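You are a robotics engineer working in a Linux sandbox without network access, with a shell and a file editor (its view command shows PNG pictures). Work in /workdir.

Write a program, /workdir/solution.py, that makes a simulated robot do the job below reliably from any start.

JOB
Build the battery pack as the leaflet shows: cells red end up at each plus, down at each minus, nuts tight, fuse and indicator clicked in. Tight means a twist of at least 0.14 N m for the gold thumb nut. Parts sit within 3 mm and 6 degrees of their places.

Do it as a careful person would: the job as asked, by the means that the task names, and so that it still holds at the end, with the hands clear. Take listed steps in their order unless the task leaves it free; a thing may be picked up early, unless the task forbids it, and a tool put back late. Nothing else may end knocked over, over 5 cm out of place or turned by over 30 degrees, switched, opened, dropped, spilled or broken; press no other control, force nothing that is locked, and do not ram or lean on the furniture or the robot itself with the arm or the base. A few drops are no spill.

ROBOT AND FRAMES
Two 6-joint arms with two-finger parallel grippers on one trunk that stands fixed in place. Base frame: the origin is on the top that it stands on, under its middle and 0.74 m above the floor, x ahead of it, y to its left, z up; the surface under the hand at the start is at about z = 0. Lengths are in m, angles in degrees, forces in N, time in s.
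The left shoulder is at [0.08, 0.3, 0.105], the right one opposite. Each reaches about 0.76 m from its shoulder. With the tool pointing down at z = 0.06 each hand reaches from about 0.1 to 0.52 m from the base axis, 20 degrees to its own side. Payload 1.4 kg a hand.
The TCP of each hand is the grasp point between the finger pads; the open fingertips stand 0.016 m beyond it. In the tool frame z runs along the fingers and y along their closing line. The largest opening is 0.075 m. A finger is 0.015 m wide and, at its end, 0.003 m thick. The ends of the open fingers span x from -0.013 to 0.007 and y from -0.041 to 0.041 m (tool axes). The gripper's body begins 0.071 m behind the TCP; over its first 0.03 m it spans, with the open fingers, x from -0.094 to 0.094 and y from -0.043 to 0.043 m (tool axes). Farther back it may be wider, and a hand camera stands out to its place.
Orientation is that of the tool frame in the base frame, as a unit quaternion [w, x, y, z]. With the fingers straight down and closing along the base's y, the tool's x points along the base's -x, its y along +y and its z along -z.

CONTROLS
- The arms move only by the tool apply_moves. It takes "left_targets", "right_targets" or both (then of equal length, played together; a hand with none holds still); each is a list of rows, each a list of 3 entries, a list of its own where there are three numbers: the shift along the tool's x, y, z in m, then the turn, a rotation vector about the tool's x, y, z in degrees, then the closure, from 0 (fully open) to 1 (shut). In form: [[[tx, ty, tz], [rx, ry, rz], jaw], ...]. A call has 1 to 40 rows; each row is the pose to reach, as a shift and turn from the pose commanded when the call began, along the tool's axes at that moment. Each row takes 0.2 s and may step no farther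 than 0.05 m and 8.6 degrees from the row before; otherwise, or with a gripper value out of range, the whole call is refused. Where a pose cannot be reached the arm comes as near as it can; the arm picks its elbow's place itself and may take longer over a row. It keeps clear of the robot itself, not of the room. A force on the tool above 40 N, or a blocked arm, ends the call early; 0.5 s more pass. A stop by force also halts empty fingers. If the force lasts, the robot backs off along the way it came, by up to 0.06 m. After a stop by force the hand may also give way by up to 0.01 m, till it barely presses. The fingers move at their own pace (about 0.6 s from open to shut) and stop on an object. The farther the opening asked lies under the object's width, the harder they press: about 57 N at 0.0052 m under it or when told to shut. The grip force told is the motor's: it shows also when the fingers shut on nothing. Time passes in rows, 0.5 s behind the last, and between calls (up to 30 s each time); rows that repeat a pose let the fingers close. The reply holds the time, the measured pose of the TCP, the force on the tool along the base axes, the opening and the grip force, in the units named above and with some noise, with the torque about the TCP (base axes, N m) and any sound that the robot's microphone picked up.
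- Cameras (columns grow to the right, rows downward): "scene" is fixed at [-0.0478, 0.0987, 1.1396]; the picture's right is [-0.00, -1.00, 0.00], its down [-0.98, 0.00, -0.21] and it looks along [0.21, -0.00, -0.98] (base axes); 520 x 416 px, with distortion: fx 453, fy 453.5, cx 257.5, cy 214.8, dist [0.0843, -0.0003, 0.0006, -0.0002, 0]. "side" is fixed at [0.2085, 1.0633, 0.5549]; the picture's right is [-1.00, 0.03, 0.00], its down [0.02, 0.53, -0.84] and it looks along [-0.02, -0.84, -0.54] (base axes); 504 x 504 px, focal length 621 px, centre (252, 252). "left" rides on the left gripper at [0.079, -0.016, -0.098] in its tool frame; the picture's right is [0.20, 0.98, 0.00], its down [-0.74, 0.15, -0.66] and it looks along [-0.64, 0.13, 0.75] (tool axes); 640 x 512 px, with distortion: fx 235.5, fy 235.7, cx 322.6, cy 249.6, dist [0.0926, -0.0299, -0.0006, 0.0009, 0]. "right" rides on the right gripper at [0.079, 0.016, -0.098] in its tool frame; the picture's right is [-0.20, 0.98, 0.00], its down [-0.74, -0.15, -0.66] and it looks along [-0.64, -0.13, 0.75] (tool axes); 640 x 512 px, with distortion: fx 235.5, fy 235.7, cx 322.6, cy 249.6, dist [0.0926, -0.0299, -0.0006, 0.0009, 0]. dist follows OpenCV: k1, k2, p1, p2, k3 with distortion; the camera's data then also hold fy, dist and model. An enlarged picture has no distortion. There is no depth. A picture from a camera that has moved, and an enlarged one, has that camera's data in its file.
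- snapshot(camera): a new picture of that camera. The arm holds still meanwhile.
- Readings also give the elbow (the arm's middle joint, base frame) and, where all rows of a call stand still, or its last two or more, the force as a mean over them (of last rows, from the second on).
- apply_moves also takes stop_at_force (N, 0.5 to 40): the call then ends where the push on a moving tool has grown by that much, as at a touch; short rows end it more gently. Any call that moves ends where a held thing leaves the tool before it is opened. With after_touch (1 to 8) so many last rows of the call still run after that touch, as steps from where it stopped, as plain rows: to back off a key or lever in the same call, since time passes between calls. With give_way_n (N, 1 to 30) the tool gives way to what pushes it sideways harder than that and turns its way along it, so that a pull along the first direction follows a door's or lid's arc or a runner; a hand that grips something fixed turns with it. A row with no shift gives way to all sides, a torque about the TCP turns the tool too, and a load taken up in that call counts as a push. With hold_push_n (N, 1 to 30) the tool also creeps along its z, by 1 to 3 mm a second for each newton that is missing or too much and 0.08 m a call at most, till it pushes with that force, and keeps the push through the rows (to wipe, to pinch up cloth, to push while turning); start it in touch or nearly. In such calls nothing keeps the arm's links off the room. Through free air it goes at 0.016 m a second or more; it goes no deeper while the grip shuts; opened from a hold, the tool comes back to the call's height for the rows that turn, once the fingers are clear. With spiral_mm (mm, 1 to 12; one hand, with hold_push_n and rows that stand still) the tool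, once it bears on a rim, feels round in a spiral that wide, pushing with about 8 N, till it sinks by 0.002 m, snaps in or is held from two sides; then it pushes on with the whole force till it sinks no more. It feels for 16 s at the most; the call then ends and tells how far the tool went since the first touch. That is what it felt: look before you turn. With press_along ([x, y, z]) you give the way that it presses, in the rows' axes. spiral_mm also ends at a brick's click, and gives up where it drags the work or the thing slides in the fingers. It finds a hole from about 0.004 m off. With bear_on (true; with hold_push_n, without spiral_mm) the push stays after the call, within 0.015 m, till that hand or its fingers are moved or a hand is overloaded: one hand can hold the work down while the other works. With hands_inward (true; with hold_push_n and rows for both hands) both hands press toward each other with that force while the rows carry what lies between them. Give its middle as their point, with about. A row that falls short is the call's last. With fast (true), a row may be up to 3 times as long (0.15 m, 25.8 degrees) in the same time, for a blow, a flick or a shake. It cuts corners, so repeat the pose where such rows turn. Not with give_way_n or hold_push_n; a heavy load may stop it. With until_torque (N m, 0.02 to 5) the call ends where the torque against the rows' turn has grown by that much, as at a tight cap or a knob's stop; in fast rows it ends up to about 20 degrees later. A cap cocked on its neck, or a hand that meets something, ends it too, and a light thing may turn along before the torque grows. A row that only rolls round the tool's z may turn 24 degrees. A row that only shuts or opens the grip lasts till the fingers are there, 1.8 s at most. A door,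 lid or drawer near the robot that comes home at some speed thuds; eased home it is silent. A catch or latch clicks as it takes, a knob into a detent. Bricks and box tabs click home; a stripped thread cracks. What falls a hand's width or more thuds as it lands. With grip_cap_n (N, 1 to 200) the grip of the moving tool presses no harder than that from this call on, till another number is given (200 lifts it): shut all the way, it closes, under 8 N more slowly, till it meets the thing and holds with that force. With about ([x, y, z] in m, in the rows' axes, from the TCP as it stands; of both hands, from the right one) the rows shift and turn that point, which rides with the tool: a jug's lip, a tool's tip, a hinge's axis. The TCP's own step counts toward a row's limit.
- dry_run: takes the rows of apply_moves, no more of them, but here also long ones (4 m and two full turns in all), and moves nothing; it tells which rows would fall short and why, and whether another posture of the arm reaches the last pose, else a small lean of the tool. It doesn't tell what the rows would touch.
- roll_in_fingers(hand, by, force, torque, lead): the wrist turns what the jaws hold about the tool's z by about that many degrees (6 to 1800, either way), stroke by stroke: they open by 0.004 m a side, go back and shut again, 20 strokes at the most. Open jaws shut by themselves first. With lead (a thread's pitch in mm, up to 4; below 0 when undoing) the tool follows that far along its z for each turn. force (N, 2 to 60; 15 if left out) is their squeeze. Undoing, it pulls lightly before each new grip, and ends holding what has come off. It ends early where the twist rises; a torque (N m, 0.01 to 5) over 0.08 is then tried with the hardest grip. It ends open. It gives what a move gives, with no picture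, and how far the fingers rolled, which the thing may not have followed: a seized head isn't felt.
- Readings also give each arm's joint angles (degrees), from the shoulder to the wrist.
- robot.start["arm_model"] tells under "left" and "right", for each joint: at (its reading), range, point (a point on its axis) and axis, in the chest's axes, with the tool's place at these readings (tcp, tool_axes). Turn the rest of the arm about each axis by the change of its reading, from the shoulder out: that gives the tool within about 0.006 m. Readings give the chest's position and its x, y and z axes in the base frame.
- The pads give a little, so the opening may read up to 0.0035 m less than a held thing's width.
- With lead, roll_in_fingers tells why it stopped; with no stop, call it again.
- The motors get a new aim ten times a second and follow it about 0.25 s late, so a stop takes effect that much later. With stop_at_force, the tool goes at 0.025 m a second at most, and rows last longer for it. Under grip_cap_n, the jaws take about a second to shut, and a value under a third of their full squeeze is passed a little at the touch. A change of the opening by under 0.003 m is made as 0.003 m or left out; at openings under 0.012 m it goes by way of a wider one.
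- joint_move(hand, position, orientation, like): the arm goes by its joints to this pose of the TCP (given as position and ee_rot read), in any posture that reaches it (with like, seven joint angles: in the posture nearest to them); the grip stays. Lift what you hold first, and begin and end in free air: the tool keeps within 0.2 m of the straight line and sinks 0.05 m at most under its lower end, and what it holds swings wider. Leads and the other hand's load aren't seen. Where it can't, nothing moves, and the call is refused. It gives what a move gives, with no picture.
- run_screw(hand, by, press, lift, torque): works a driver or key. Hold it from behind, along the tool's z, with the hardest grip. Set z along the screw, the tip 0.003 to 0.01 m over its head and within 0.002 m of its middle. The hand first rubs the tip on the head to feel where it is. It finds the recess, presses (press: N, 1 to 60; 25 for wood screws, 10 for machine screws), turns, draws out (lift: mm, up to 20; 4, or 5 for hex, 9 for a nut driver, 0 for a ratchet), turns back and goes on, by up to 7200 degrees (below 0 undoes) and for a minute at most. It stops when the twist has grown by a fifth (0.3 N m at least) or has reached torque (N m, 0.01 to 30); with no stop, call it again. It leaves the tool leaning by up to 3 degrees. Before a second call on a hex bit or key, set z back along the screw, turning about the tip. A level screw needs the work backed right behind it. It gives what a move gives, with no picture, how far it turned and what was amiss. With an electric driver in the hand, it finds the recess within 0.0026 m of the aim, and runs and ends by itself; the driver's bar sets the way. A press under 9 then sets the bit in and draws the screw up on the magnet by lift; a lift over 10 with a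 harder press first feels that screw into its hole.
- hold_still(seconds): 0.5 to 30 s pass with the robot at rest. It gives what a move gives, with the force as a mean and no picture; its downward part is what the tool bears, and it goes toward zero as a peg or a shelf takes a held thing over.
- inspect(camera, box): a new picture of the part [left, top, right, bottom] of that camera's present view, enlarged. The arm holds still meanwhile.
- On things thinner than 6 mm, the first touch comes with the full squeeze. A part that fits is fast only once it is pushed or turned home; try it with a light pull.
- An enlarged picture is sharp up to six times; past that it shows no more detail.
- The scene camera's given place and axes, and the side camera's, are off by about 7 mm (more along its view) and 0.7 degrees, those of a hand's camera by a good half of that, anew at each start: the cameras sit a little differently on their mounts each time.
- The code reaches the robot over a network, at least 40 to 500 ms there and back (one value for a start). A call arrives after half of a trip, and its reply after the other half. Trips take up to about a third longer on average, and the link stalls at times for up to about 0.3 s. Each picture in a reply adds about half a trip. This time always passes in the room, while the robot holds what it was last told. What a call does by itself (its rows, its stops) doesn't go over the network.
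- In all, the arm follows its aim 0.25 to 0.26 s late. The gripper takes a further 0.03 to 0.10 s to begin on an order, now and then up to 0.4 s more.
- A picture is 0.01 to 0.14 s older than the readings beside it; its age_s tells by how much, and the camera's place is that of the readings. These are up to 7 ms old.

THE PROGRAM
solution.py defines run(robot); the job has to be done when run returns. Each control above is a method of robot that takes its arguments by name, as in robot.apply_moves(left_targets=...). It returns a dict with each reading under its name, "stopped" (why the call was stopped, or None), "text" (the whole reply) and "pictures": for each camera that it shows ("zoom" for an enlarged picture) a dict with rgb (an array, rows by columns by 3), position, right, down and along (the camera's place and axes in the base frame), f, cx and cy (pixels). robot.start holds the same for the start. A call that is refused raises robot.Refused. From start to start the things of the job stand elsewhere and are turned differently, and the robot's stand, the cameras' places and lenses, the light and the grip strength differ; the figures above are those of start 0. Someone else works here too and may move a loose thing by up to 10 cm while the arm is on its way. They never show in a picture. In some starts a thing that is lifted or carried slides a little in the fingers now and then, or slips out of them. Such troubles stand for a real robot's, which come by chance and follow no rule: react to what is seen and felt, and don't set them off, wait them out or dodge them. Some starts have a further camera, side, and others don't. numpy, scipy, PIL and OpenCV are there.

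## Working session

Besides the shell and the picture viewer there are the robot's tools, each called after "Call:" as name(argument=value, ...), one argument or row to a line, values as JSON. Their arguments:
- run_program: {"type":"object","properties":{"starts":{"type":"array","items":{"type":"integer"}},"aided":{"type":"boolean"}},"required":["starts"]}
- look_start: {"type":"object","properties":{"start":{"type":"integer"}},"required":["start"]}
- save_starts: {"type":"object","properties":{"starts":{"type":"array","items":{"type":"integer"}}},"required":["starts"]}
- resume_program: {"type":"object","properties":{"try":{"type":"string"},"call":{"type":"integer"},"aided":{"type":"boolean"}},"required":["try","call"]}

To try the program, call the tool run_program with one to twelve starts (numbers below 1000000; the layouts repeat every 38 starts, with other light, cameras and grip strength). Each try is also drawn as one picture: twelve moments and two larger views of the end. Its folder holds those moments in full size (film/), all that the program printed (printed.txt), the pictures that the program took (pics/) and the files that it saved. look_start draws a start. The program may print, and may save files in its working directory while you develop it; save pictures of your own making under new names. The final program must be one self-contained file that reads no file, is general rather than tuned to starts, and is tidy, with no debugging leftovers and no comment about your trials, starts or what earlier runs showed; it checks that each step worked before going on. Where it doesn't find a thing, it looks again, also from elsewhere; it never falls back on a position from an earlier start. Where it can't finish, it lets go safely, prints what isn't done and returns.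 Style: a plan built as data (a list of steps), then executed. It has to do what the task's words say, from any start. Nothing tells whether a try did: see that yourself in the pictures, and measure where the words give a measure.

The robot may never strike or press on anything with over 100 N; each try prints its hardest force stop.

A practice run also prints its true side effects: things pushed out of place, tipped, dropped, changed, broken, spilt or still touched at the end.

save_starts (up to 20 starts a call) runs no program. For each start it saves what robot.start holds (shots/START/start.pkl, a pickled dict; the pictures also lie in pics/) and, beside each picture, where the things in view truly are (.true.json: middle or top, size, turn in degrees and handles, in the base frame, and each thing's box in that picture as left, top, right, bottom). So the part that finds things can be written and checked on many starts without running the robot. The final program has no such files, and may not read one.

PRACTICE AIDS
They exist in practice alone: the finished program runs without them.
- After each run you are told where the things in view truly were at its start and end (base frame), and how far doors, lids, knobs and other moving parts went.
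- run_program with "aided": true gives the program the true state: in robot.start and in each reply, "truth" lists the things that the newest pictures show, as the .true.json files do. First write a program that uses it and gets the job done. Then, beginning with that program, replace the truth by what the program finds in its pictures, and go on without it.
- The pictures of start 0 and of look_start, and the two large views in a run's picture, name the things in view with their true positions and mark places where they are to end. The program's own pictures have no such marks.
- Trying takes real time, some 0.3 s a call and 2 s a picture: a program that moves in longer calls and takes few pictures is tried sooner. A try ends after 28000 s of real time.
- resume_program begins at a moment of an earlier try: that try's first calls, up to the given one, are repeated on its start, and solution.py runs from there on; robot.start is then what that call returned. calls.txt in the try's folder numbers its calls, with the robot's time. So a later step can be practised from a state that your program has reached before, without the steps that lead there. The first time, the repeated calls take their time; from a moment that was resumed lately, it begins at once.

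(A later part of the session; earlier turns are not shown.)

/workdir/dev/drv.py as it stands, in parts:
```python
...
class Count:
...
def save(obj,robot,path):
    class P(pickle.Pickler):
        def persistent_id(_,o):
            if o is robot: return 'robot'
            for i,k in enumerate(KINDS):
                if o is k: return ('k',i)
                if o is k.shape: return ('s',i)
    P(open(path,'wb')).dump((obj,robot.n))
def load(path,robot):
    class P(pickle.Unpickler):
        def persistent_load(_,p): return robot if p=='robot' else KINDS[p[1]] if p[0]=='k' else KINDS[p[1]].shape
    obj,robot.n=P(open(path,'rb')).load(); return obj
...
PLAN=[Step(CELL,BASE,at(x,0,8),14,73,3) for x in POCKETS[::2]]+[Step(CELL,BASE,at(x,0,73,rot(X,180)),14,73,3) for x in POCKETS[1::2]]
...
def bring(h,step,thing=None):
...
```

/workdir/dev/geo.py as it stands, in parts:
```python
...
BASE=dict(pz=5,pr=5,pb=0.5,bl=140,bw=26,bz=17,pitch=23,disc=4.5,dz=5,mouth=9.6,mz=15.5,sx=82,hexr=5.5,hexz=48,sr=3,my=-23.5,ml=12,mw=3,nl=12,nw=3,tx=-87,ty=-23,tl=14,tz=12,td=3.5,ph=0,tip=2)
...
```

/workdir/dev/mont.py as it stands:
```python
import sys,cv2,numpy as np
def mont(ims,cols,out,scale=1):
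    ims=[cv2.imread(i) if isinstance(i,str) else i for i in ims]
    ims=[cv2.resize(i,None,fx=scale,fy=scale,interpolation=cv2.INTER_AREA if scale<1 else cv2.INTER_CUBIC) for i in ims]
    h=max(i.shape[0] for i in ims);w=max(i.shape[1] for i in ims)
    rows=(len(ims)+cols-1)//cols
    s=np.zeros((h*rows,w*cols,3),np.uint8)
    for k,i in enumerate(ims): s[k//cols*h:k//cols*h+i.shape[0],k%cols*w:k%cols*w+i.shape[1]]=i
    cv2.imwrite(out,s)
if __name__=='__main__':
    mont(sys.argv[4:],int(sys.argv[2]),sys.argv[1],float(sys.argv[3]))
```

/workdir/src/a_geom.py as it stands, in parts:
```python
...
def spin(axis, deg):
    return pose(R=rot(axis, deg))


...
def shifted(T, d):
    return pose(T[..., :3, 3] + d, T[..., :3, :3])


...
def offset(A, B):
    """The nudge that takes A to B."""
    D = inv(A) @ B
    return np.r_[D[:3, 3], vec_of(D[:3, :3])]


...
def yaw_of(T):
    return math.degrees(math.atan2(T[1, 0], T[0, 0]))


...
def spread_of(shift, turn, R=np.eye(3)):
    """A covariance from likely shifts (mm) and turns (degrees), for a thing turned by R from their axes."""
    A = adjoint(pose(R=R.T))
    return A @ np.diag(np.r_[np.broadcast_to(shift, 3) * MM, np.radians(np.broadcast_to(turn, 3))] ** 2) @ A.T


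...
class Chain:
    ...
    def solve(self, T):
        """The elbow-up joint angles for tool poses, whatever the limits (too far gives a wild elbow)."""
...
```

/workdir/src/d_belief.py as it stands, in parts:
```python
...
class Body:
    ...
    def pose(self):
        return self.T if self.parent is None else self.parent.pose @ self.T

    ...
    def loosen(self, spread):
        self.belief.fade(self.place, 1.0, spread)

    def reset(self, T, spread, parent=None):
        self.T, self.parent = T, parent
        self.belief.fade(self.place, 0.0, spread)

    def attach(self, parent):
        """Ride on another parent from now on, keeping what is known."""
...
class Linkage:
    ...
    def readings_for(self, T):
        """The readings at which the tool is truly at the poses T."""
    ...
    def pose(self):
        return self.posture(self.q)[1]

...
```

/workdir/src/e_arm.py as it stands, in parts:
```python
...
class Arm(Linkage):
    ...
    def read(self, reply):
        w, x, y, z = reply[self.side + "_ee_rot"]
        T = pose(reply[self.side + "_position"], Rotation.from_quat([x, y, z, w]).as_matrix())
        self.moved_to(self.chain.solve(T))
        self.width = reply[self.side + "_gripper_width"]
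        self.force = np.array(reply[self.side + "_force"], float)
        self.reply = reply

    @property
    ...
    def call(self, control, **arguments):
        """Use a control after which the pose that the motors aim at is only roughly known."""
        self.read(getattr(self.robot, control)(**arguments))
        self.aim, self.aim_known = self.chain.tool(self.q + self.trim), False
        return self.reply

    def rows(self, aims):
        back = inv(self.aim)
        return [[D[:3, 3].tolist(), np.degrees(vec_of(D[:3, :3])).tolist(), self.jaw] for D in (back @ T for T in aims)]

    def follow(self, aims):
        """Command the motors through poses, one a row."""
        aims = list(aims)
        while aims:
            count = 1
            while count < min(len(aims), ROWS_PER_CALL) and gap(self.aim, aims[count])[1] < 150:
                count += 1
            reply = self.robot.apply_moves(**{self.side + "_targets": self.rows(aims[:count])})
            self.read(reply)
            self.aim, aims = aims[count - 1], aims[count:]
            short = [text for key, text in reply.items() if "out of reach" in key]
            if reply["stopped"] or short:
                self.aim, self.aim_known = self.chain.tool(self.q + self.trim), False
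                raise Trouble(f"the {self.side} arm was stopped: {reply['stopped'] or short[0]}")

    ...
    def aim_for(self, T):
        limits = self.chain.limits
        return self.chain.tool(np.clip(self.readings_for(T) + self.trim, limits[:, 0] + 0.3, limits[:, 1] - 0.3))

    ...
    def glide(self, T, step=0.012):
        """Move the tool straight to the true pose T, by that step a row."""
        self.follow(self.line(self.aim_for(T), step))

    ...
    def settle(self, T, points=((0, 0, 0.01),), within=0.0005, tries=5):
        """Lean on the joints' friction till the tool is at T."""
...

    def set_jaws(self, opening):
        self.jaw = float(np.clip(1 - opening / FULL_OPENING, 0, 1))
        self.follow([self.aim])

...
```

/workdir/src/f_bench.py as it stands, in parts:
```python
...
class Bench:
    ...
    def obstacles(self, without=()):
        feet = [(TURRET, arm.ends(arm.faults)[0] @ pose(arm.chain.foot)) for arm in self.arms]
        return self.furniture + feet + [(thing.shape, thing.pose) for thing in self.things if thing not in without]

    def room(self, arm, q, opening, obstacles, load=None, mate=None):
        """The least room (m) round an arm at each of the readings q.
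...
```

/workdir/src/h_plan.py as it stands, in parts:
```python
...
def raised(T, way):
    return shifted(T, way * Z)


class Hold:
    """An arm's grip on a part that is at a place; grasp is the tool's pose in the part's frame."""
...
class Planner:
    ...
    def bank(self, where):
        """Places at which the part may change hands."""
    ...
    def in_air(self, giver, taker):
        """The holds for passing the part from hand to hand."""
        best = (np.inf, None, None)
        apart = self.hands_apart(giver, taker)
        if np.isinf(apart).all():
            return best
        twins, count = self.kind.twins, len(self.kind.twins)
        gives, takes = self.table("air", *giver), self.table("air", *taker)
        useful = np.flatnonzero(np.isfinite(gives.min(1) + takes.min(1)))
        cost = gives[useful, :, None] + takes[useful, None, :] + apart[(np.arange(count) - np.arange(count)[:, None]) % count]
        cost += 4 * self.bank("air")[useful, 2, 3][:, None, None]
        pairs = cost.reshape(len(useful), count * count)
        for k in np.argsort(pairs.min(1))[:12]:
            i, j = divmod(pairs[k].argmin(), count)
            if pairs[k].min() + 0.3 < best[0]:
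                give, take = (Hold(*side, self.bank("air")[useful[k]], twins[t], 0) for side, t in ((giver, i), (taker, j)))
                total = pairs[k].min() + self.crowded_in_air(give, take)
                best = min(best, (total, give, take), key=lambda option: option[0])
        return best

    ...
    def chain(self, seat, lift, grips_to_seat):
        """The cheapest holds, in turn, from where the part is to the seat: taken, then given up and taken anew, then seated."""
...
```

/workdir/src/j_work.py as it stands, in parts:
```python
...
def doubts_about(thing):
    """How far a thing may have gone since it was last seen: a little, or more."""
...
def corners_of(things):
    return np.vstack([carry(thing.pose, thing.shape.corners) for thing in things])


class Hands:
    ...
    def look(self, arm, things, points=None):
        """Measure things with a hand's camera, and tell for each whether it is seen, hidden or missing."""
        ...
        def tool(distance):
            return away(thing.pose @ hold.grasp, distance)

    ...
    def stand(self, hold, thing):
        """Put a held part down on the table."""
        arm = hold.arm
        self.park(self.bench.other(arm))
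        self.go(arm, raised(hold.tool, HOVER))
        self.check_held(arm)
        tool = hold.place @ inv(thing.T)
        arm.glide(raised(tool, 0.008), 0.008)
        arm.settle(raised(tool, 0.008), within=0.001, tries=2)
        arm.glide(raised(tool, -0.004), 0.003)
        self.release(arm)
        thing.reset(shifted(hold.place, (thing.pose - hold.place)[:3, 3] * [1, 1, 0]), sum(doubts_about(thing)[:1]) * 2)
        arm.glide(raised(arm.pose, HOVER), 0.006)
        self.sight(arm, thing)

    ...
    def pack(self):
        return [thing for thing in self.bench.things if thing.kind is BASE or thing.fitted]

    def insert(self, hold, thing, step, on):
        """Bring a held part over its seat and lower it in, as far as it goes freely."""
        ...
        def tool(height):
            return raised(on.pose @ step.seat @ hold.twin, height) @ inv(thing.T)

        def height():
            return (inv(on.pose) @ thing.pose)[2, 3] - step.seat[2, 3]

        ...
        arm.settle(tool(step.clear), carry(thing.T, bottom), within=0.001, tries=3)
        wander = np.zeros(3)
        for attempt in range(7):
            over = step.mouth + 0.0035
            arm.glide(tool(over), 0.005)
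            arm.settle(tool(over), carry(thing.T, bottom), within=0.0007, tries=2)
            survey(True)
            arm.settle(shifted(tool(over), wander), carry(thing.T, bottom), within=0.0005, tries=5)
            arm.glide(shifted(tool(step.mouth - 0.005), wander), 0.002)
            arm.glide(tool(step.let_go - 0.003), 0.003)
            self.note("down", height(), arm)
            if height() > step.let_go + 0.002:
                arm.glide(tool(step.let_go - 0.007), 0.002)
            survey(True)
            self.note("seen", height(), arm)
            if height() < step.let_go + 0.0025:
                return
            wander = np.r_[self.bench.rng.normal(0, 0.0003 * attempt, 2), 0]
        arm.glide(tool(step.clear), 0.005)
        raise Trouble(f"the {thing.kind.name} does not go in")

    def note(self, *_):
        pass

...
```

View /workdir/runs/014_start4/film.png

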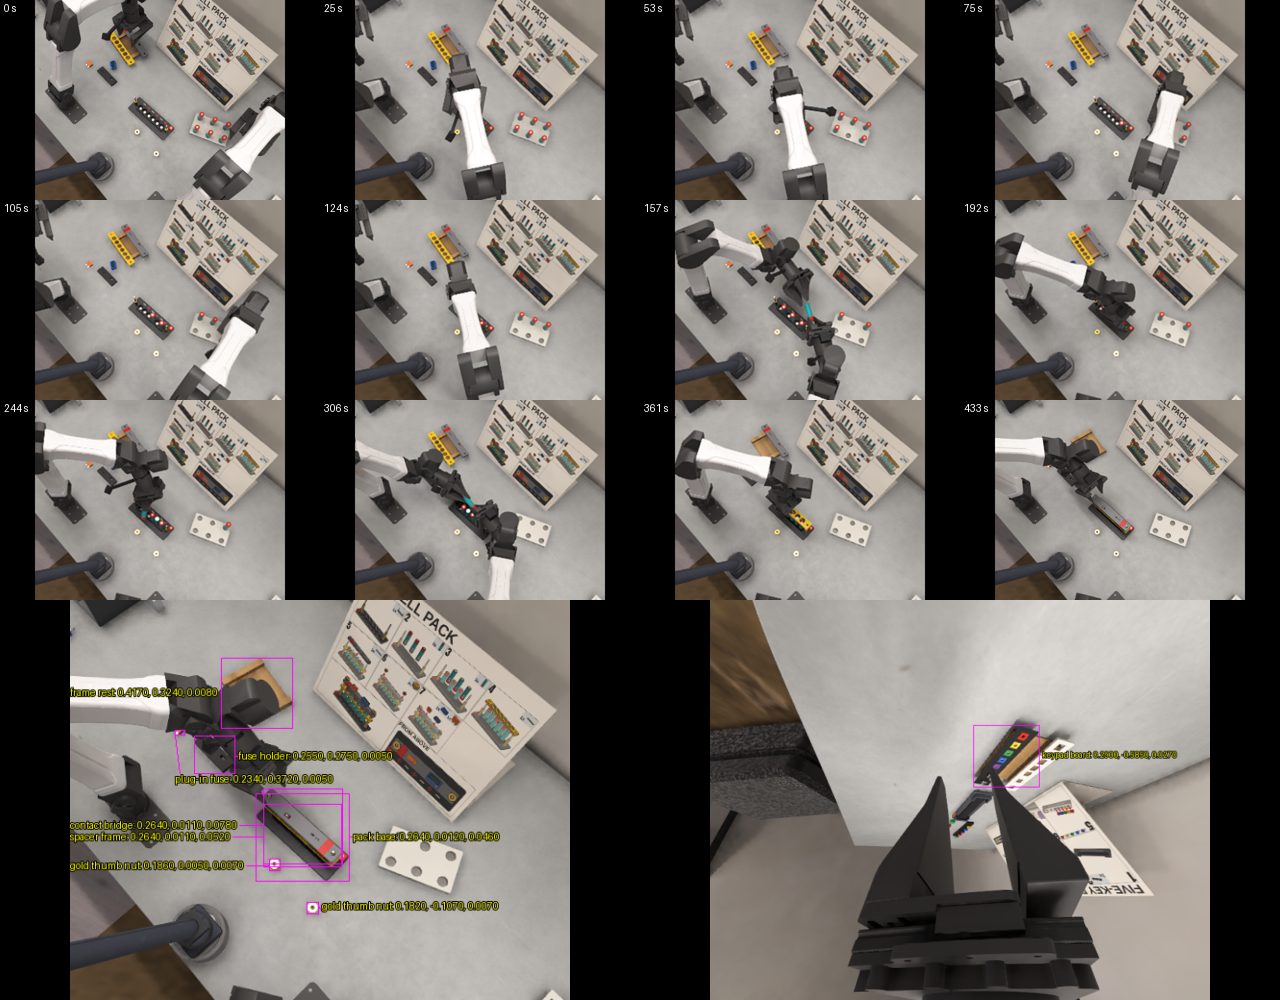

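```bash
cd /workdir; grep -v '^    v' runs/014_start4/printed.txt | head -60; cd runs/014_start4; python3 ../../dev/mont.py ../../view/a.png 3 0.8 v046.jpg v048.jpg v052.jpg v080.jpg v082.jpg v083.jpg
```

```text
  plan cell R+0@53 c 18 t 29.2
    in hand [ 0.38  0.35  0.59  0.08 -0.46  0.09] 0.0169
  plan cell R+1@52 c 31 t 45.1
    down 0.5 F [0.5 0.1 1.3]
    seen 0.5 F [0.5 0.1 1.3]
  home off [-0.34 -0.3  -0.03  0.17 -0.02 -0.01]
STEP 0 call 45 t 64.6
  plan cell R+0@53 c 45 t 64.6
    in hand [-0.64 -0.17  1.27 -0.11  0.57  0.07] 0.0169
  plan cell R-1@52 c 57 t 78.4
    down 4.4 F [ 0.2  0.9 -0.1]
    seen 4.3 F [ 0.2  0.9 -0.1]
  home off [-0.15  0.1   0.08 -0.12  0.    0.  ]
STEP 1 call 77 t 99.5
  plan cell R-15@53 c 77 t 99.5
    in hand [-1.84 -5.54  1.39 -4.9   1.68 -0.02] 0.0169
  plan cell R-24@52 c 86 t 111.1
    down 5.0 F [0.6 0.7 0.2]
    seen 5.4 F [0.6 0.7 0.2]
  home off [-0.29  0.24  0.22 -0.21 -0.01  0.01]
STEP 2 call 107 t 131.7
  plan cell R+0@53~L+150@10 c 107 t 131.7
    in hand [ 0.43 -0.44 -0.83 -0.22 -0.13 -0.  ] 0.0169
  plan cell R+0@54~L+150@10 c 116 t 142.3
  moved the left arm doesn't reach
  plan cell R+0@54~L+150@10 c 118 t 148.6
    in hand [-0.89 -0.49  0.06  0.2  -0.14 -0.  ] 0.0169
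  plan cell L-141@10 c 132 t 165.0
    down 4.1 F [0.3 0.4 0.5]
    seen 4.4 F [0.3 0.4 0.5]
  home off [ 0.19 -0.   -0.24  0.    0.05 -0.  ]
STEP 3 call 155 t 193.5
  plan cell R+0@53~L+165@11 c 155 t 193.5
    in hand [-0.51 -0.12  1.42 -0.44  0.11 -0.  ] 0.0169
  plan cell R-1@52~L+150@10 c 168 t 213.0
    in hand [-0.62 -1.34 -0.48  0.19  0.52 -0.1 ] 0.0169
  plan cell L+145@11 c 184 t 232.5
    down 4.7 F [ 0.8 -1.   1.1]
    seen 4.9 F [ 0.8 -1.   1.1]
  home off [-0.13 -0.01 -0.16  0.02  0.01 -0.  ]
STEP 4 call 208 t 263.3
  plan cell R+0@53~L+150@10 c 208 t 263.3
    in hand [ 0.05 -0.51  1.7  -0.44 -0.17  0.09] 0.0169
  plan cell R+0@51~L+150@10 c 222 t 284.1
  moved the left arm doesn't reach
  plan cell R+0@51~L+150@10 c 224 t 289.8
  moved the left arm doesn't reach
  plan cell R+0@51~L+135@10 c 226 t 292.6
    in hand [ 1.01  0.7  -0.18 -0.35 -0.7  -0.06] 0.0169
  plan cell L-125@10 c 241 t 308.4
    down 3.8 F [-0.4 -0.1  1.5]
    seen 3.4 F [-0.4 -0.1  1.5]
  home off [ 0.    0.02 -0.02  0.12  0.07  0.  ]
STEP 5 call 264 t 338.0
  plan spacer L+0@-72 c 264 t 338.0
    in hand [-0.5   0.48  1.16 -0.05 -0.15  0.4 ] 0.0292
  plan spacer L+0@-71 c 274 t 350.0
    down 5.6 F [-0.1  0.5 -0.2]
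    seen 2.6 F [0.3 0.1 0.3]
  home off [ 0.15 -0.21  0.18 -0.    0.14 -0.1 ]
```

View /workdir/view/a.png

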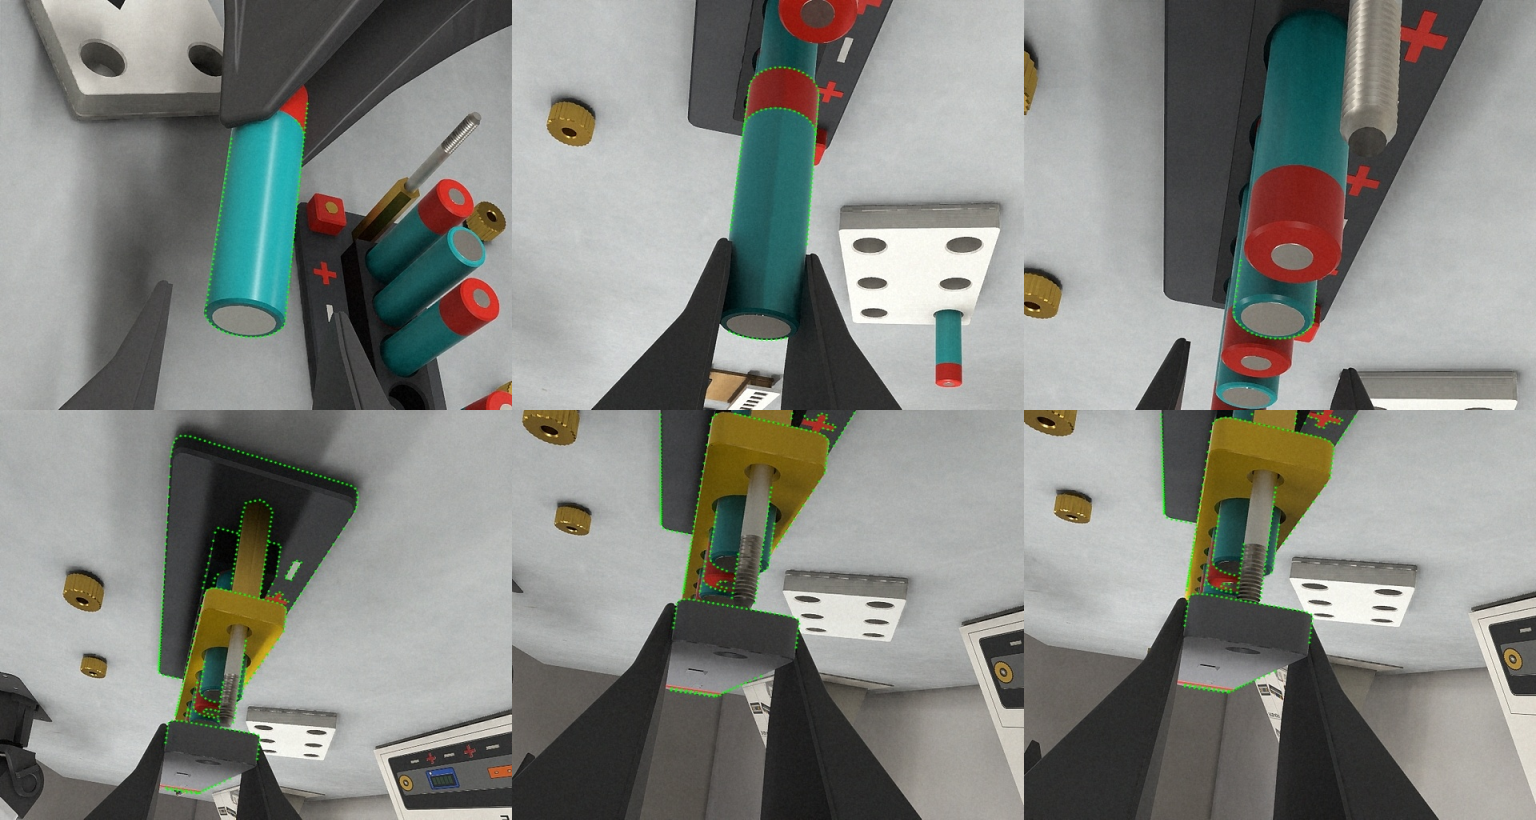

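```bash
cd /workdir; python3 - <<'E'
p='src/j_work.py'; s=open(p).read()
s=s.replace("tool = hold.place @ inv(thing.T)","place = hold.place @ hold.twin\n        tool = place @ inv(thing.T)")
s=s.replace("thing.reset(shifted(hold.place, (thing.pose - hold.place)[:3, 3] * [1, 1, 0]), sum(doubts_about(thing)[:1]) * 2)","thing.reset(shifted(place, (thing.pose - place)[:3, 3] * [1, 1, 0]), 2 * doubts_about(thing)[0])")
s=s.replace('''            arm.glide(shifted(tool(step.mouth - 0.005), wander), 0.002)
            arm.glide(tool(step.let_go - 0.003), 0.003)
            self.note("down", height(), arm)
            if height() > step.let_go + 0.002:
                arm.glide(tool(step.let_go - 0.007), 0.002)
''','''            arm.glide(shifted(tool(step.mouth - 0.009), wander), 0.002)
            self.note("first", height(), arm)
            if height() < step.mouth - 0.0025:
                arm.glide(tool(step.let_go - 0.004), 0.003)
                self.note("down", height(), arm)
                if height() > step.let_go + 0.002:
                    arm.glide(tool(step.let_go - 0.008), 0.002)
''')
open(p,'w').write(s)
p='src/h_plan.py'; s=open(p).read()
s=s.replace('''                give, take = (Hold(*side, self.bank("air")[useful[k]], twins[t], 0) for side, t in ((giver, i), (taker, j)))
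''','''                place = self.bank("air")[useful[k]] @ twins[i]
                give, take = Hold(*giver, place, twins[0], 0), Hold(*taker, place, twins[(j - i) % count], 0)
''')
open(p,'w').write(s)
E
cat > solution.py <<'E'
import sys; sys.path.insert(0,'/workdir/dev')
from drv import *
def show(r): print('   ',{k:v for k,v in r.items() if k not in('text','pictures') and not any(w in k for w in('elbow','joint','chest','ee_rot'))},flush=True)
def run(robot):
    robot=Count(robot); h=load('/workdir/runs/014_start4/s7.pkl',robot)
    for k in(8,):
        step=PLAN[k]; step.let_go=0.006
        hold,th,on=bring(h,step); a=hold.arm
        save(h,robot,'n%d.pkl'%k); print('call',robot.n)
        for i in range(4):
            r=a.call('roll_in_fingers',hand=a.side,by=720,lead=1.0,torque=0.2); show(r)
            if i==0: print(r['text'])
            print('tool in base',(inv(on.pose)@a.pose)[:3,3]*1000, (inv(on.pose)@a.pose)[:3,2],a.q)
            if th.parent is a: th.attach(on); a.held=None
            th.loosen(spread_of((.3,.3,2),(1,1,.01))); h.look(a,[th]+h.pack(),corners_of([th])); print('nut',th.T[:3,3]*1000)
E
```

```text
(no output)
```

Call:
resume_program(
  try="014_start4",
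  call=348,
)

```text
start 4: the program ran to its end; ended at 720 s after 37 calls; force stops 0; side effects: pack nut is still touched; picture: runs/015_start4/film.png
truly, at the start (base frame, m): pack base middle [0.264, 0.012, 0.046], turned 93.0 degrees; lithium cell middle [0.353, -0.147, 0.037], turned -65.0 degrees; lithium cell middle [0.375, -0.194, 0.037], turned -65.0 degrees; lithium cell middle [0.397, -0.242, 0.037], turned -65.0 degrees; lithium cell middle [0.402, -0.125, 0.037], turned -65.0 degrees; lithium cell middle [0.424, -0.172, 0.037], turned -65.0 degrees; lithium cell middle [0.446, -0.219, 0.037], turned -65.0 degrees; spacer frame middle [0.382, 0.33, 0.02], turned -100.0 degrees; contact bridge middle [0.451, 0.318, 0.021], turned -100.0 degrees; gold thumb nut middle [0.186, 0.005, 0.007], turned 18.0 degrees; gold thumb nut middle [0.182, -0.107, 0.007], turned -96.0 degrees; plug-in fuse middle [0.234, 0.372, 0.005], turned 91.0 degrees; charge indicator middle [0.308, 0.294, 0.008], turned -123.0 degrees; frame rest middle [0.417, 0.324, 0.008], turned -100.0 degrees; cell block middle [0.4, -0.183, 0.008], turned -65.0 degrees; fuse holder middle [0.255, 0.275, 0.005], turned -90.0 degrees
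truly, at the end (base frame, m): pack base middle [0.264, 0.012, 0.046], turned 93.0 degrees; lithium cell middle [0.265, 0.0, 0.041], turned 63.0 degrees; lithium cell middle [0.268, -0.045, 0.041], turned 49.0 degrees; lithium cell middle [0.262, 0.046, 0.041], turned -11.0 degrees; lithium cell middle [0.264, 0.023, 0.041], turned 169.0 degrees; lithium cell middle [0.267, -0.023, 0.041], turned -55.0 degrees; lithium cell middle [0.261, 0.069, 0.041], turned -37.0 degrees; spacer frame middle [0.265, 0.011, 0.052], turned -86.0 degrees; contact bridge middle [0.264, 0.011, 0.085], turned 94.0 degrees; gold thumb nut middle [0.186, 0.005, 0.007], turned 18.0 degrees; gold thumb nut middle [0.269, -0.07, 0.088], turned -123.0 degrees; plug-in fuse middle [0.234, 0.372, 0.005], turned 91.0 degrees; charge indicator middle [0.308, 0.294, 0.008], turned -123.0 degrees; cell block middle [0.399, -0.183, 0.008], turned -65.0 degrees; fuse holder middle [0.255, 0.275, 0.005], turned -90.0 degrees; leaflet middle [0.604, 0.033, 0.133], turned -91.0 degrees
0002, 0.0001, 0.105]
chest axes: [[1.0, 0.0, 0.0], [0.0, 1.0, 0.0], [0.0, 0.0, 1.0]]
fingers rolled: 720.0
strokes: 6
tool in base [-83.35   0.78 114.46] [ 0.01 -0.01 -1.  ] [ 51.98  13.06  91.67  71.4   87.16 -24.93]
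    v94 c379 r nut 0.64/92 d6.8 a0.9; bas 0.92/201 d0.8 a0.1; spa 0.93/49 d0.2 a0.0; bri 0.99/137 d0.3 a0.1
nut [-84.9    1.31  89.62]
    {'stopped': None, 't': 584.8, 'left_position': [0.1403, 0.4402, 0.2097], 'left_force': [-0.3, 0.4, -0.4], 'left_mean force': [0.06, -0.02, -0.08], 'left_torque': [0.02, 0.0, 0.01], 'left_gripper_width': 0.0464, 'left_grip_force': 0.1, 'right_position': [0.2612, -0.0623, 0.1156], 'right_force': [0.2, -0.5, 0.1], 'right_mean force': [0.47, 0.46, 0.48], 'right_torque': [-0.02, -0.05, -0.01], 'right_gripper_width': 0.0317, 'right_grip_force': 0.0, 'fingers rolled': 670.0, 'strokes': 5}
tool in base [-81.58   4.64 111.22] [ 0.02 -0.01 -1.  ] [ 39.9    3.58 103.84  68.71  86.83  93.44]
    v95 c381 r nut 0.80/95 d7.1 a1.2; spa 1.00/30 d0.6 a0.1; bri 0.99/132 d0.5 a0.1
nut [-82.4    0.03  84.2 ]
    {'stopped': None, 't': 658.6, 'left_position': [0.1403, 0.4402, 0.2097], 'left_force': [0.1, -0.6, -0.3], 'left_mean force': [0.04, -0.04, 0.0], 'left_torque': [0.03, 0.0, -0.01], 'left_gripper_width': 0.0464, 'left_grip_force': 0.0, 'right_position': [0.2601, -0.0635, 0.1152], 'right_force': [-0.3, 0.5, 0.1], 'right_mean force': [1.13, 0.19, 0.95], 'right_torque': [0.0, -0.01, 0.02], 'right_gripper_width': 0.032, 'right_grip_force': 0.1, 'fingers rolled': 720.0, 'strokes': 5}
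tool in base [-84.32   4.53 110.49] [ 0.03 -0.02 -1.  ] [ 39.84   2.31 105.35  67.48  86.79  93.67]
    v96 c383 r nut 0.81/88 d2.2 a1.4; bas 0.91/36 d0.2 a0.1; spa 0.96/37 d0.1 a0.0; bri 0.99/148 d0.4 a0.1
nut [-82.19  -0.05  82.29]
    {'stopped': None, 't': 720.2, 'left_position': [0.1403, 0.4402, 0.2097], 'left_force': [-0.1, 0.5, -0.5], 'left_mean force': [-0.05, -0.13, -0.18], 'left_torque': [0.03, 0.02, 0.01], 'left_gripper_width': 0.0464, 'left_grip_force': 0.1, 'right_position': [0.2546, -0.0588, 0.1119], 'right_force': [1.2, 0.6, 1.1], 'right_mean force': [0.79, 0.62, 0.54], 'right_torque': [-0.02, -0.02, -0.01], 'right_gripper_width': 0.032, 'right_grip_force': 0.7, 'fingers rolled': 540.0, 'strokes': 4}
tool in base [-80.59   8.26 106.79] [ 0.03 -0.03 -1.  ] [ 41.2    1.8  106.69  66.12  86.81  94.43]
    v97 c385 r nut 0.80/82 d0.4 a0.3; bas 0.97/40 d0.5 a0.2; spa 0.97/39 d0.3 a0.0; bri 0.99/146 d7.0 a5.7
nut [-82.27  -0.02  81.86]
```

```bash
cd /workdir; head -c 4200 runs/015_start4/printed.txt | cut -c1-420 | grep -v "^left_\|^chest"; cd runs/015_start4; python3 ../../dev/mont.py ../../view/a.png 3 0.8 v091.jpg v093.jpg v094.jpg v095.jpg v096.jpg v097.jpg; tail -12 calls.txt
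```

```text
  plan nut R+0@7 c 348 t 0
    v87 c351 r nut 0.85/96 d0.7 a0.1
    v88 c354 r nut 0.83/95 d0.3 a0.0
    v89 c358 r nut 0.80/61 d0.1 a0.0
    in hand [-0.36 -0.03  0.68  0.02  0.1  -0.03] 0.0198
  plan nut R+0@6 c 358 t 452.0
    v90 c360 r nut 0.78/62 d0.1 a0.1
    v91 c361 r nut 0.81/48 d0.0 a0.0; bas 0.94/211 d0.4 a0.1; spa 0.94/55 d0.3 a0.1; bri 0.97/70 d0.4 a0.1
    v92 c369 r nut 0.89/46 d0.1 a0.2; bas 0.95/206 d0.4 a0.1; spa 0.95/53 d0.1 a0.0; bri 0.96/68 d0.1 a0.0
    first 5.9 F [1.  0.5 3.2]
    down 6.0 F [1.1 1.4 0.3]
    v93 c377 r nut 0.83/47 d0.1 a0.0; bas 0.95/214 d0.3 a0.0; spa 0.96/52 d0.1 a0.0; bri 0.96/68 d0.2 a0.1
    seen 6.1 F [1.1 1.4 0.3]
call 377
    {'stopped': None, 't': 523.3, 'left_position': [0.1402, 0.44, 0.2094], 'left_force': [0.2, -0.4, -0.3], 'left_mean force': [0.19, -0.49, -0.21], 'left_torque': [0.0, 0.01, -0.01], 'left_gripper_width': 0.0464, 'left_grip_force': 0.1, 'right_position': [0.2578, -0.0634, 0.1148], 'right_force': [-0.5, -0.3, -1.3], 'right_mean force': [-0.71, -0.69, -0.94], 'right_torque': [0.02, -0.02, 0.02], 'right_gripper_width':
t: 523.3
right_position: [0.2578, -0.0634, 0.1148]
right_ee_rot: [0.027, -0.622, 0.782, 0.032]
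right_force: [-0.5, -0.3, -1.3]
right_mean force: [-0.71, -0.69, -0.94]
right_torque: [0.02, -0.02, 0.02]
right_gripper_width: 0.032
right_grip_force: 0.0
right_joint angles: [52.0, 13.0, 0.0, 91.7, 71.4, 87.1, -24.9]
right_elbow: [0.1089, -0.2371, 0.3622]
fingers rolled: 720.0
strokes: 6
tool in base [-83.35   0.78 114.46] [ 0.01 -0.01 -1.  ] [ 51.98  13.06  91.67  71.4   87.16 -24.93]
    v94 c379 r nut 0.64/92 d6.8 a0.9; bas 0.92/201 d0.8 a0.1; spa 0.93/49 d0.2 a0.0; bri 0.99/137 d0.3 a0.1
nut [-84.9    1.31  89.62]
    {'stopped': None, 't': 584.8, 'left_position': [0.1403, 0.4402, 0.2097], 'left_force': [-0.3, 0.4, -0.4], 'left_mean force': [0.06, -0.02, -0.08], 'left_torque': [0.02, 0.0, 0.01], 'left_gripper_width': 0.0464, 'left_grip_force': 0.1, 'right_position': [0.2612, -0.0623, 0.1156], 'right_force': [0.2, -0.5, 0.1], 'right_mean force': [0.47, 0.46, 0.48], 'right_torque': [-0.02, -0.05, -0.01], 'right_gripper_width': 0
tool in base [-81.58   4.64 111.22] [ 0.02 -0.01 -1.  ] [ 39.9    3.58 103.84  68.71  86.83  93.44]
    v95 c381 r nut 0.80/95 d7.1 a1.2; spa 1.00/30 d0.6 a0.1; bri 0.99/132 d0.5 a0.1
nut [-82.4    0.03  84.2 ]
    {'stopped': None, 't': 658.6, 'left_position': [0.1403, 0.4402, 0.2097], 'left_force': [0.1, -0.6, -0.3], 'left_mean force': [0.04, -0.04, 0.0], 'left_torque': [0.03, 0.0, -0.01], 'left_gripper_width': 0.0464, 'left_grip_force': 0.0, 'right_position': [0.2601, -0.0635, 0.1152], 'right_force': [-0.3, 0.5, 0.1], 'right_mean force': [1.13, 0.19, 0.95], 'right_torque': [0.0, -0.01, 0.02], 'right_gripper_width': 0.032
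tool in base [-84.32   4.53 110.49] [ 0.03 -0.02 -1.  ] [ 39.84   2.31 105.35  67.48  86.79  93.67]
    v96 c383 r nut 0.81/88 d2.2 a1.4; bas 0.91/36 d0.2 a0.1; spa 0.96/37 d0.1 a0.0; bri 0.99/148 d0.4 a0.1
nut [-82.19  -0.05  82.29]
    {'stopped': None, 't': 720.2, 'left_position': [0.1403, 0.4402, 0.2097], 'left_force': [-0.1, 0.5, -0.5], 'left_mean force': [-0.05, -0.13, -0.18], 'left_torque': [0.03, 0.02, 0.01], 'left_gripper_width': 0.0464, 'left_grip_force': 0.1, 'right_position': [0.2546, -0.0588, 0.1119], 'right_force': [1.2, 0.6, 1.1], 'right_mean force': [0.79, 0.62, 0.54], 'right_torque': [-0.02, -0.02, -0.01], 'right_gripper_width': 
tool in base [-80.59   8.26 106.79] [ 0.03 -0.03 -1.  ] [ 4
374 466.7 s apply_moves
375 468.6 s apply_moves
376 469.4 s apply_moves
377 469.4 s inspect
378 523.3 s roll_in_fingers
379 523.3 s inspect
380 584.8 s roll_in_fingers
381 584.9 s inspect
382 658.6 s roll_in_fingers
383 658.7 s inspect
384 720.2 s roll_in_fingers
385 720.2 s inspect
```

View /workdir/view/a.png

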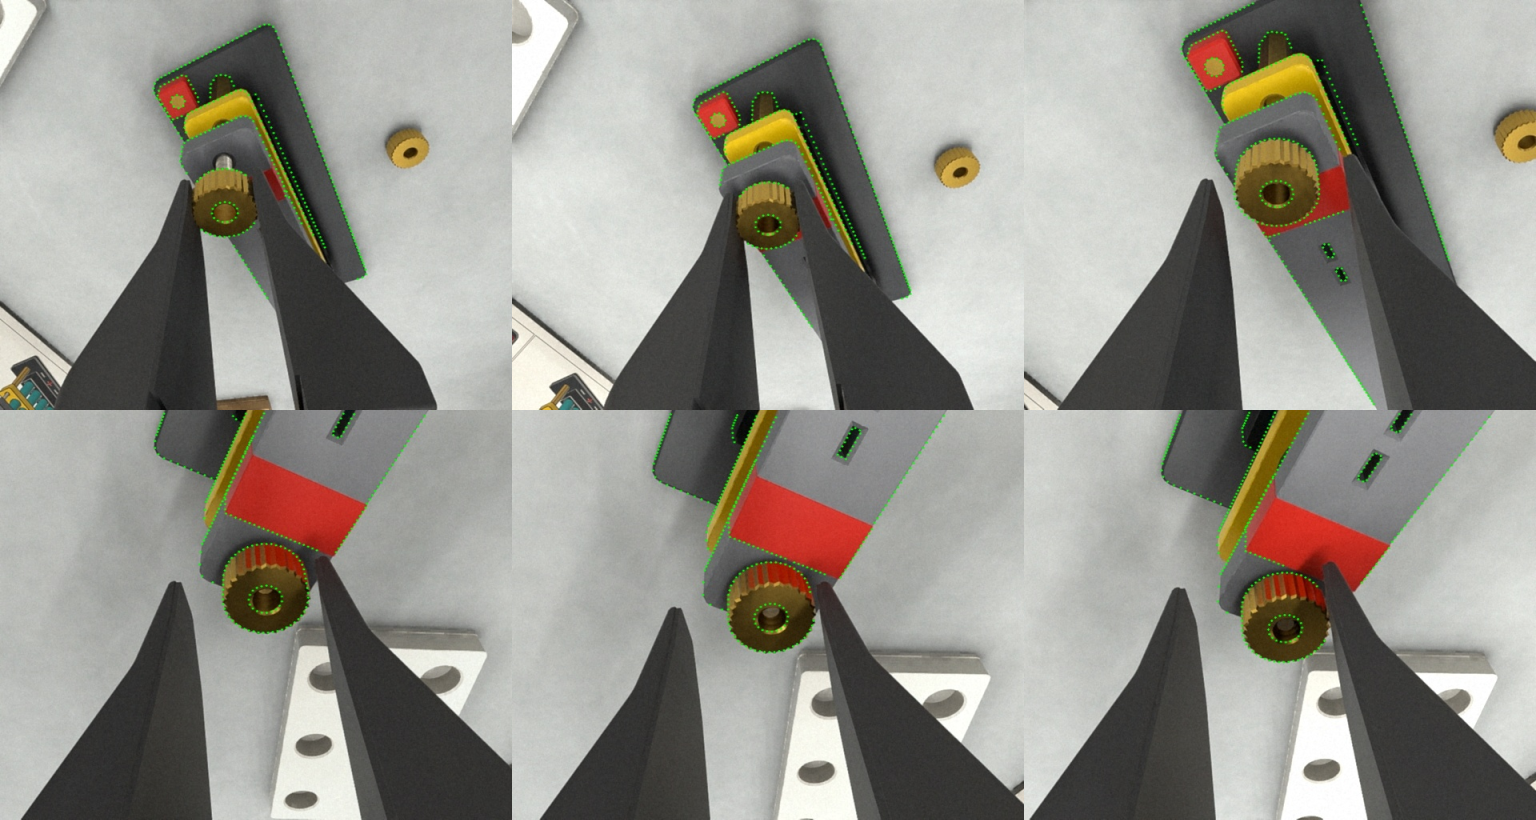

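```bash
cd /workdir; python3 - <<'E'
p='src/e_arm.py'; s=open(p).read()
s=s.replace('''    def follow(self, aims):
        """Command the motors through poses, one a row."""''','''    def follow(self, aims, **options):
        """Command the motors through poses, one a row."""''')
s=s.replace('''self.rows(aims[:count])})''','''self.rows(aims[:count])}, **options)''')
s=s.replace('''    def set_jaws(self, opening):
        self.jaw = float(np.clip(1 - opening / FULL_OPENING, 0, 1))
        self.follow([self.aim])''','''    def set_jaws(self, opening, **options):
        self.jaw = float(np.clip(1 - opening / FULL_OPENING, 0, 1))
        self.follow([self.aim], **options)''')
s=s.replace('''        self.reply = reply
''','''        self.torque = np.array(reply[self.side + "_torque"], float)
        self.reply = reply
''')
open(p,'w').write(s)
E
cat > solution.py <<'E'
import sys; sys.path.insert(0,'/workdir/dev')
from drv import *
def sweep(h,a,nut,grasp):
    turns=np.arange(0,720,6.); T=nut.pose@spin(Z,turns)@grasp; q=a.readings_for(T)
    ok=(a.chain.room(q)>3)&(h.bench.room(a,q,36,h.bench.obstacles([nut]))>0.001)&np.r_[True,np.abs(np.diff(q,axis=0)).max(1)<30]
    best=(0,0); n=0
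    for i,o in enumerate(ok):
        n=n+1 if o else 0; best=max(best,(n,i))
    return turns[best[1]],turns[best[1]-best[0]+1]
def run(robot):
    robot=Count(robot); h=load('/workdir/runs/014_start4/s7.pkl',robot); b=h.bench
    for a in b.arms: a.torque=np.zeros(3)
    bridge=[t for t in b.things if t.kind is BRIDGE][0]
    for k in(8,9):
        step=PLAN[k]; step.let_go=0.006
        hold,th,on=bring(h,step); a=hold.arm
        hi,lo=sweep(h,a,th,inv(th.T)); now=0 if lo<=0<=hi else 360; print('sweep',hi,lo,now)
        hgt=(inv(on.pose)@th.pose)[2,3]-step.seat[2,3]; grasp=inv(th.T); S=step.seat@hold.twin
        def tool(phi,z): return on.pose@raised(S,z)@spin(Z,phi)@grasp
        def turn(p0,p1,z0,z1,per=8,**o):
            n=math.ceil(abs(p1-p0)/per); a.follow([a.aim_for(tool(p,z)) for p,z in zip(np.linspace(p0,p1,n+1)[1:],np.linspace(z0,z1,n+1)[1:])],**o)
        def where(): return (inv(on.pose)@a.pose@inv(grasp))[:3,3]*1000-step.seat[:3,3]*1000
        a.trim[:]=0
        turn(now,hi,hgt-.004,hgt-.004)
        for i in range(16):
            d=(hi-lo)/360*MM
            if k==8 and hgt-d<0.0003: break
            if k==9 and hgt-d<0.0008:
                save(h,robot,'n9.pkl'); print('CALL',robot.n)
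                p=hi
                while p>lo+10:
                    turn(p,p-10,hgt-.003,hgt-.003); p-=10; print('      %d'%(hi-p),a.torque,a.force,'lag %.1f'%(a.chain.solve(a.aim)-a.q)[5],a.reply[a.side+'_grip_force'])
                    if abs(a.torque[2])>0.2: return
            else: turn(hi,lo,hgt-.003,hgt-d-.003)
            print('  stroke',i,'w',where(),'tq',a.torque,'F',a.force,'g',a.reply[a.side+'_grip_force'],a.width,'t',robot.t)
            hgt-=d
            if a.held: a.held=None; th.fitted=True; th.reset(raised(S,hgt),spread_of((.3,.3,1),(.5,.5,.01)),on)
            else: th.T=raised(S,hgt); th.loosen(spread_of((.05,.05,.3),(.1,.1,.01)))
            grasp=hold.grip.T
            a.set_jaws(0.036); turn(lo,hi,hgt+.002,hgt+.002,16,fast=True)
            bridge.loosen(spread_of((.05,.05,.1),(.05,.2,.02)))
            h.look(a,[th]+[t for t in h.pack() if t.kind in(BASE,BRIDGE)],corners_of([th])+np.array([[0,0,0]])); hgt=th.T[2,3]-step.seat[2,3]
            print('    height %.2f'%(hgt*1000),'bridge',offset(at(0,0,73),bridge.T)*U,'base',on.T[:3,3]*1000,'%.2f'%yaw_of(on.T),'w',where())
            if k==8 and hgt-d<0.0003: break
            a.settle(tool(hi,hgt),within=.001,tries=2); a.set_jaws(0,grip_cap_n=15); a.trim[:]=0
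        a.set_jaws(.036,grip_cap_n=200); a.glide(raised(a.pose,.025),.006)
        save(h,robot,'s%d.pkl'%k); print('CALL',robot.n)
E
```

```text
(no output)
```

Call:
resume_program(
  try="014_start4",
  call=348,
)

```text
start 4: the program crashed; ended at 604 s after 91 calls; force stops 0; side effects: none; picture: runs/016_start4/film.png
truly, at the start (base frame, m): pack base middle [0.264, 0.012, 0.046], turned 93.0 degrees; lithium cell middle [0.353, -0.147, 0.037], turned -65.0 degrees; lithium cell middle [0.375, -0.194, 0.037], turned -65.0 degrees; lithium cell middle [0.397, -0.242, 0.037], turned -65.0 degrees; lithium cell middle [0.402, -0.125, 0.037], turned -65.0 degrees; lithium cell middle [0.424, -0.172, 0.037], turned -65.0 degrees; lithium cell middle [0.446, -0.219, 0.037], turned -65.0 degrees; spacer frame middle [0.382, 0.33, 0.02], turned -100.0 degrees; contact bridge middle [0.451, 0.318, 0.021], turned -100.0 degrees; gold thumb nut middle [0.186, 0.005, 0.007], turned 18.0 degrees; gold thumb nut middle [0.182, -0.107, 0.007], turned -96.0 degrees; plug-in fuse middle [0.234, 0.372, 0.005], turned 91.0 degrees; charge indicator middle [0.308, 0.294, 0.008], turned -123.0 degrees; frame rest middle [0.417, 0.324, 0.008], turned -100.0 degrees; cell block middle [0.4, -0.183, 0.008], turned -65.0 degrees; fuse holder middle [0.255, 0.275, 0.005], turned -90.0 degrees
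truly, at the end (base frame, m): pack base middle [0.264, 0.011, 0.046], turned 93.0 degrees; lithium cell middle [0.261, 0.069, 0.041], turned -36.0 degrees; spacer frame middle [0.264, 0.011, 0.052], turned -87.0 degrees; contact bridge middle [0.264, 0.011, 0.078], turned 93.0 degrees; gold thumb nut middle [0.113, 0.029, 0.007], turned 17.0 degrees; gold thumb nut middle [0.269, -0.071, 0.091], turned 48.0 degrees; plug-in fuse middle [0.234, 0.372, 0.005], turned 91.0 degrees; charge indicator middle [0.308, 0.294, 0.008], turned -123.0 degrees; fuse holder middle [0.255, 0.275, 0.005], turned -90.0 degrees; keypad board middle [0.29, -0.585, 0.027], turned -90.0 degrees; cell block middle [0.399, -0.183, 0.008], turned -65.0 degrees; plate rest middle [0.33, -0.585, 0.009], turned -90.0 degrees; switch plate middle [0.37, -0.585, 0.021], turned -90.0 degrees; frame rest middle [0.417, 0.324, 0.008], turned -100.0 degrees; leaflet middle [0.604, 0.033, 0.133], turned -91.0 degrees
67/94 d0.6 a0.1; bas 0.85/313 d0.6 a0.2; bri 0.97/176 d0.1 a0.1
    height 3.10 bridge [-0.77  0.12 -0.14  0.05 -0.17 -0.1 ] base [264.23  12.06   0.22] 93.52 w [0.48 0.71 3.68]
  stroke 3 w [0.17 0.89 1.52] tq [ 0.05 -0.1   0.07] F [-0.5  0.   0.9] g 11.4 0.0202 t 524.7
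    v97 c404 r nut 0.68/94 d0.6 a0.1; bas 0.86/314 d0.5 a0.1; bri 0.97/175 d0.1 a0.1
    height 2.45 bridge [-0.76  0.11 -0.13  0.08 -0.16 -0.1 ] base [264.27  12.04   0.23] 93.52 w [1.17 0.71 3.6 ]
  stroke 4 w [1.32 1.03 0.31] tq [ 0.04 -0.09  0.03] F [-1.3 -0.3  1.6] g 11.2 0.0202 t 541.1
    v98 c413 r nut 0.71/96 d0.7 a0.2; bas 0.88/309 d0.4 a0.1; bri 0.97/174 d0.1 a0.1
    height 1.87 bridge [-0.75  0.1  -0.12  0.13 -0.19 -0.11] base [264.3   12.02   0.23] 93.52 w [0.92 0.79 2.36]
  stroke 5 w [ 0.69  1.02 -1.01] tq [ 0.06 -0.04  0.01] F [0.9 0.8 2.1] g 11.2 0.0202 t 556.9
    v99 c422 r nut 0.68/95 d1.0 a0.0; bas 0.85/332 d0.6 a0.1; bri 0.97/173 d0.1 a0.0
    height 1.14 bridge [-0.76  0.09 -0.11  0.15 -0.2  -0.11] base [264.34  11.98   0.24] 93.53 w [1.6  0.46 2.84]
  stroke 6 w [ 1.02  1.5  -1.06] tq [-0.05  0.03  0.04] F [1.2 1.8 1.8] g 10.9 0.0202 t 572.9
    v100 c431 r nut 0.73/96 d0.7 a0.2; bas 0.87/313 d0.4 a0.1; bri 0.97/174 d0.1 a0.1
    height 0.51 bridge [-0.76  0.08 -0.1   0.2  -0.23 -0.11] base [264.38  11.96   0.24] 93.53 w [0.62 0.95 1.2 ]
CALL 433
  plan nut L+0@7 c 433 t 580.6
    v101 c437 l nut 0.77/104 d23.6 a0.1
  moved the nut lies a little elsewhere
  plan nut L+0@7 c 437 t 597.8
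    v102 c439 l nut 0.01/95 d0.0 a0.0
Traceback (most recent call last):
  File "solution.py", line 16, in run
    hold,th,on=bring(h,step); a=hold.arm
               ~~~~~^^^^^^^^
  File "/workdir/dev/drv.py", line 74, in bring
    if th.parent is None: h.take(c[0],th); print('    in hand',offset(inv(c[0].grasp),th.T)*U,c[0].arm.width)
                          ~~~~~~^^^^^^^^^
  File "/workdir/src/j_work.py", line 106, in take
    self.grasp(hold, thing, raised, HOVER)
    ~~~~~~~~~~^^^^^^^^^^^^^^^^^^^^^^^^^^^^
  File "/workdir/src/j_work.py", line 71, in grasp
    self.sight(arm, thing)
    ~~~~~~~~~~^^^^^^^^^^^^
  File "/workdir/src/j_work.py", line 59, in sight
    raise Trouble(f"the {thing.kind.name} is not where it was")
e_arm.Trouble: the nut is not where it was
```

```bash
cd /workdir; grep -v '^    v' runs/016_start4/printed.txt | head -50
```

```text
  plan nut R+0@7 c 348 t 0
    in hand [ 0.04 -0.07 -0.19  0.   -0.28  0.03] 0.0198
  plan nut R+0@7 c 358 t 451.9
    first 6.1 F [1.  1.6 6.9]
    down 5.8 F [ 0.2 -0.1  3. ]
    seen 6.1 F [ 0.2 -0.1  3. ]
sweep 480.0 246.0 360
  stroke 0 w [-0.35 -0.53  4.23] tq [-0.26 -0.04  0.05] F [0.3 1.6 2.7] g 57.2 0.0194 t 478.6
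    height 4.54 bridge [-0.73  0.15 -0.15 -0.04 -0.16 -0.09] base [264.11  12.15   0.19] 93.50 w [0.57 1.09 5.83]
  stroke 1 w [2.47 1.51 3.07] tq [-0.02 -0.04  0.03] F [1.2 1.5 1.6] g 10.8 0.0202 t 494.5
    height 3.75 bridge [-0.76  0.13 -0.16  0.01 -0.18 -0.1 ] base [264.19  12.09   0.2 ] 93.51 w [1.37 0.45 5.09]
  stroke 2 w [1.29 1.12 1.59] tq [-0.02 -0.02  0.03] F [-0.3 -0.3  1.7] g 10.8 0.0202 t 510.4
    height 3.10 bridge [-0.77  0.12 -0.14  0.05 -0.17 -0.1 ] base [264.23  12.06   0.22] 93.52 w [0.48 0.71 3.68]
  stroke 3 w [0.17 0.89 1.52] tq [ 0.05 -0.1   0.07] F [-0.5  0.   0.9] g 11.4 0.0202 t 524.7
    height 2.45 bridge [-0.76  0.11 -0.13  0.08 -0.16 -0.1 ] base [264.27  12.04   0.23] 93.52 w [1.17 0.71 3.6 ]
  stroke 4 w [1.32 1.03 0.31] tq [ 0.04 -0.09  0.03] F [-1.3 -0.3  1.6] g 11.2 0.0202 t 541.1
    height 1.87 bridge [-0.75  0.1  -0.12  0.13 -0.19 -0.11] base [264.3   12.02   0.23] 93.52 w [0.92 0.79 2.36]
  stroke 5 w [ 0.69  1.02 -1.01] tq [ 0.06 -0.04  0.01] F [0.9 0.8 2.1] g 11.2 0.0202 t 556.9
    height 1.14 bridge [-0.76  0.09 -0.11  0.15 -0.2  -0.11] base [264.34  11.98   0.24] 93.53 w [1.6  0.46 2.84]
  stroke 6 w [ 1.02  1.5  -1.06] tq [-0.05  0.03  0.04] F [1.2 1.8 1.8] g 10.9 0.0202 t 572.9
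    height 0.51 bridge [-0.76  0.08 -0.1   0.2  -0.23 -0.11] base [264.38  11.96   0.24] 93.53 w [0.62 0.95 1.2 ]
CALL 433
  plan nut L+0@7 c 433 t 580.6
  moved the nut lies a little elsewhere
  plan nut L+0@7 c 437 t 597.8
Traceback (most recent call last):
  File "solution.py", line 16, in run
    hold,th,on=bring(h,step); a=hold.arm
               ~~~~~^^^^^^^^
  File "/workdir/dev/drv.py", line 74, in bring
    if th.parent is None: h.take(c[0],th); print('    in hand',offset(inv(c[0].grasp),th.T)*U,c[0].arm.width)
                          ~~~~~~^^^^^^^^^
  File "/workdir/src/j_work.py", line 106, in take
    self.grasp(hold, thing, raised, HOVER)
    ~~~~~~~~~~^^^^^^^^^^^^^^^^^^^^^^^^^^^^
  File "/workdir/src/j_work.py", line 71, in grasp
    self.sight(arm, thing)
    ~~~~~~~~~~^^^^^^^^^^^^
  File "/workdir/src/j_work.py", line 59, in sight
    raise Trouble(f"the {thing.kind.name} is not where it was")
e_arm.Trouble: the nut is not where it was
```

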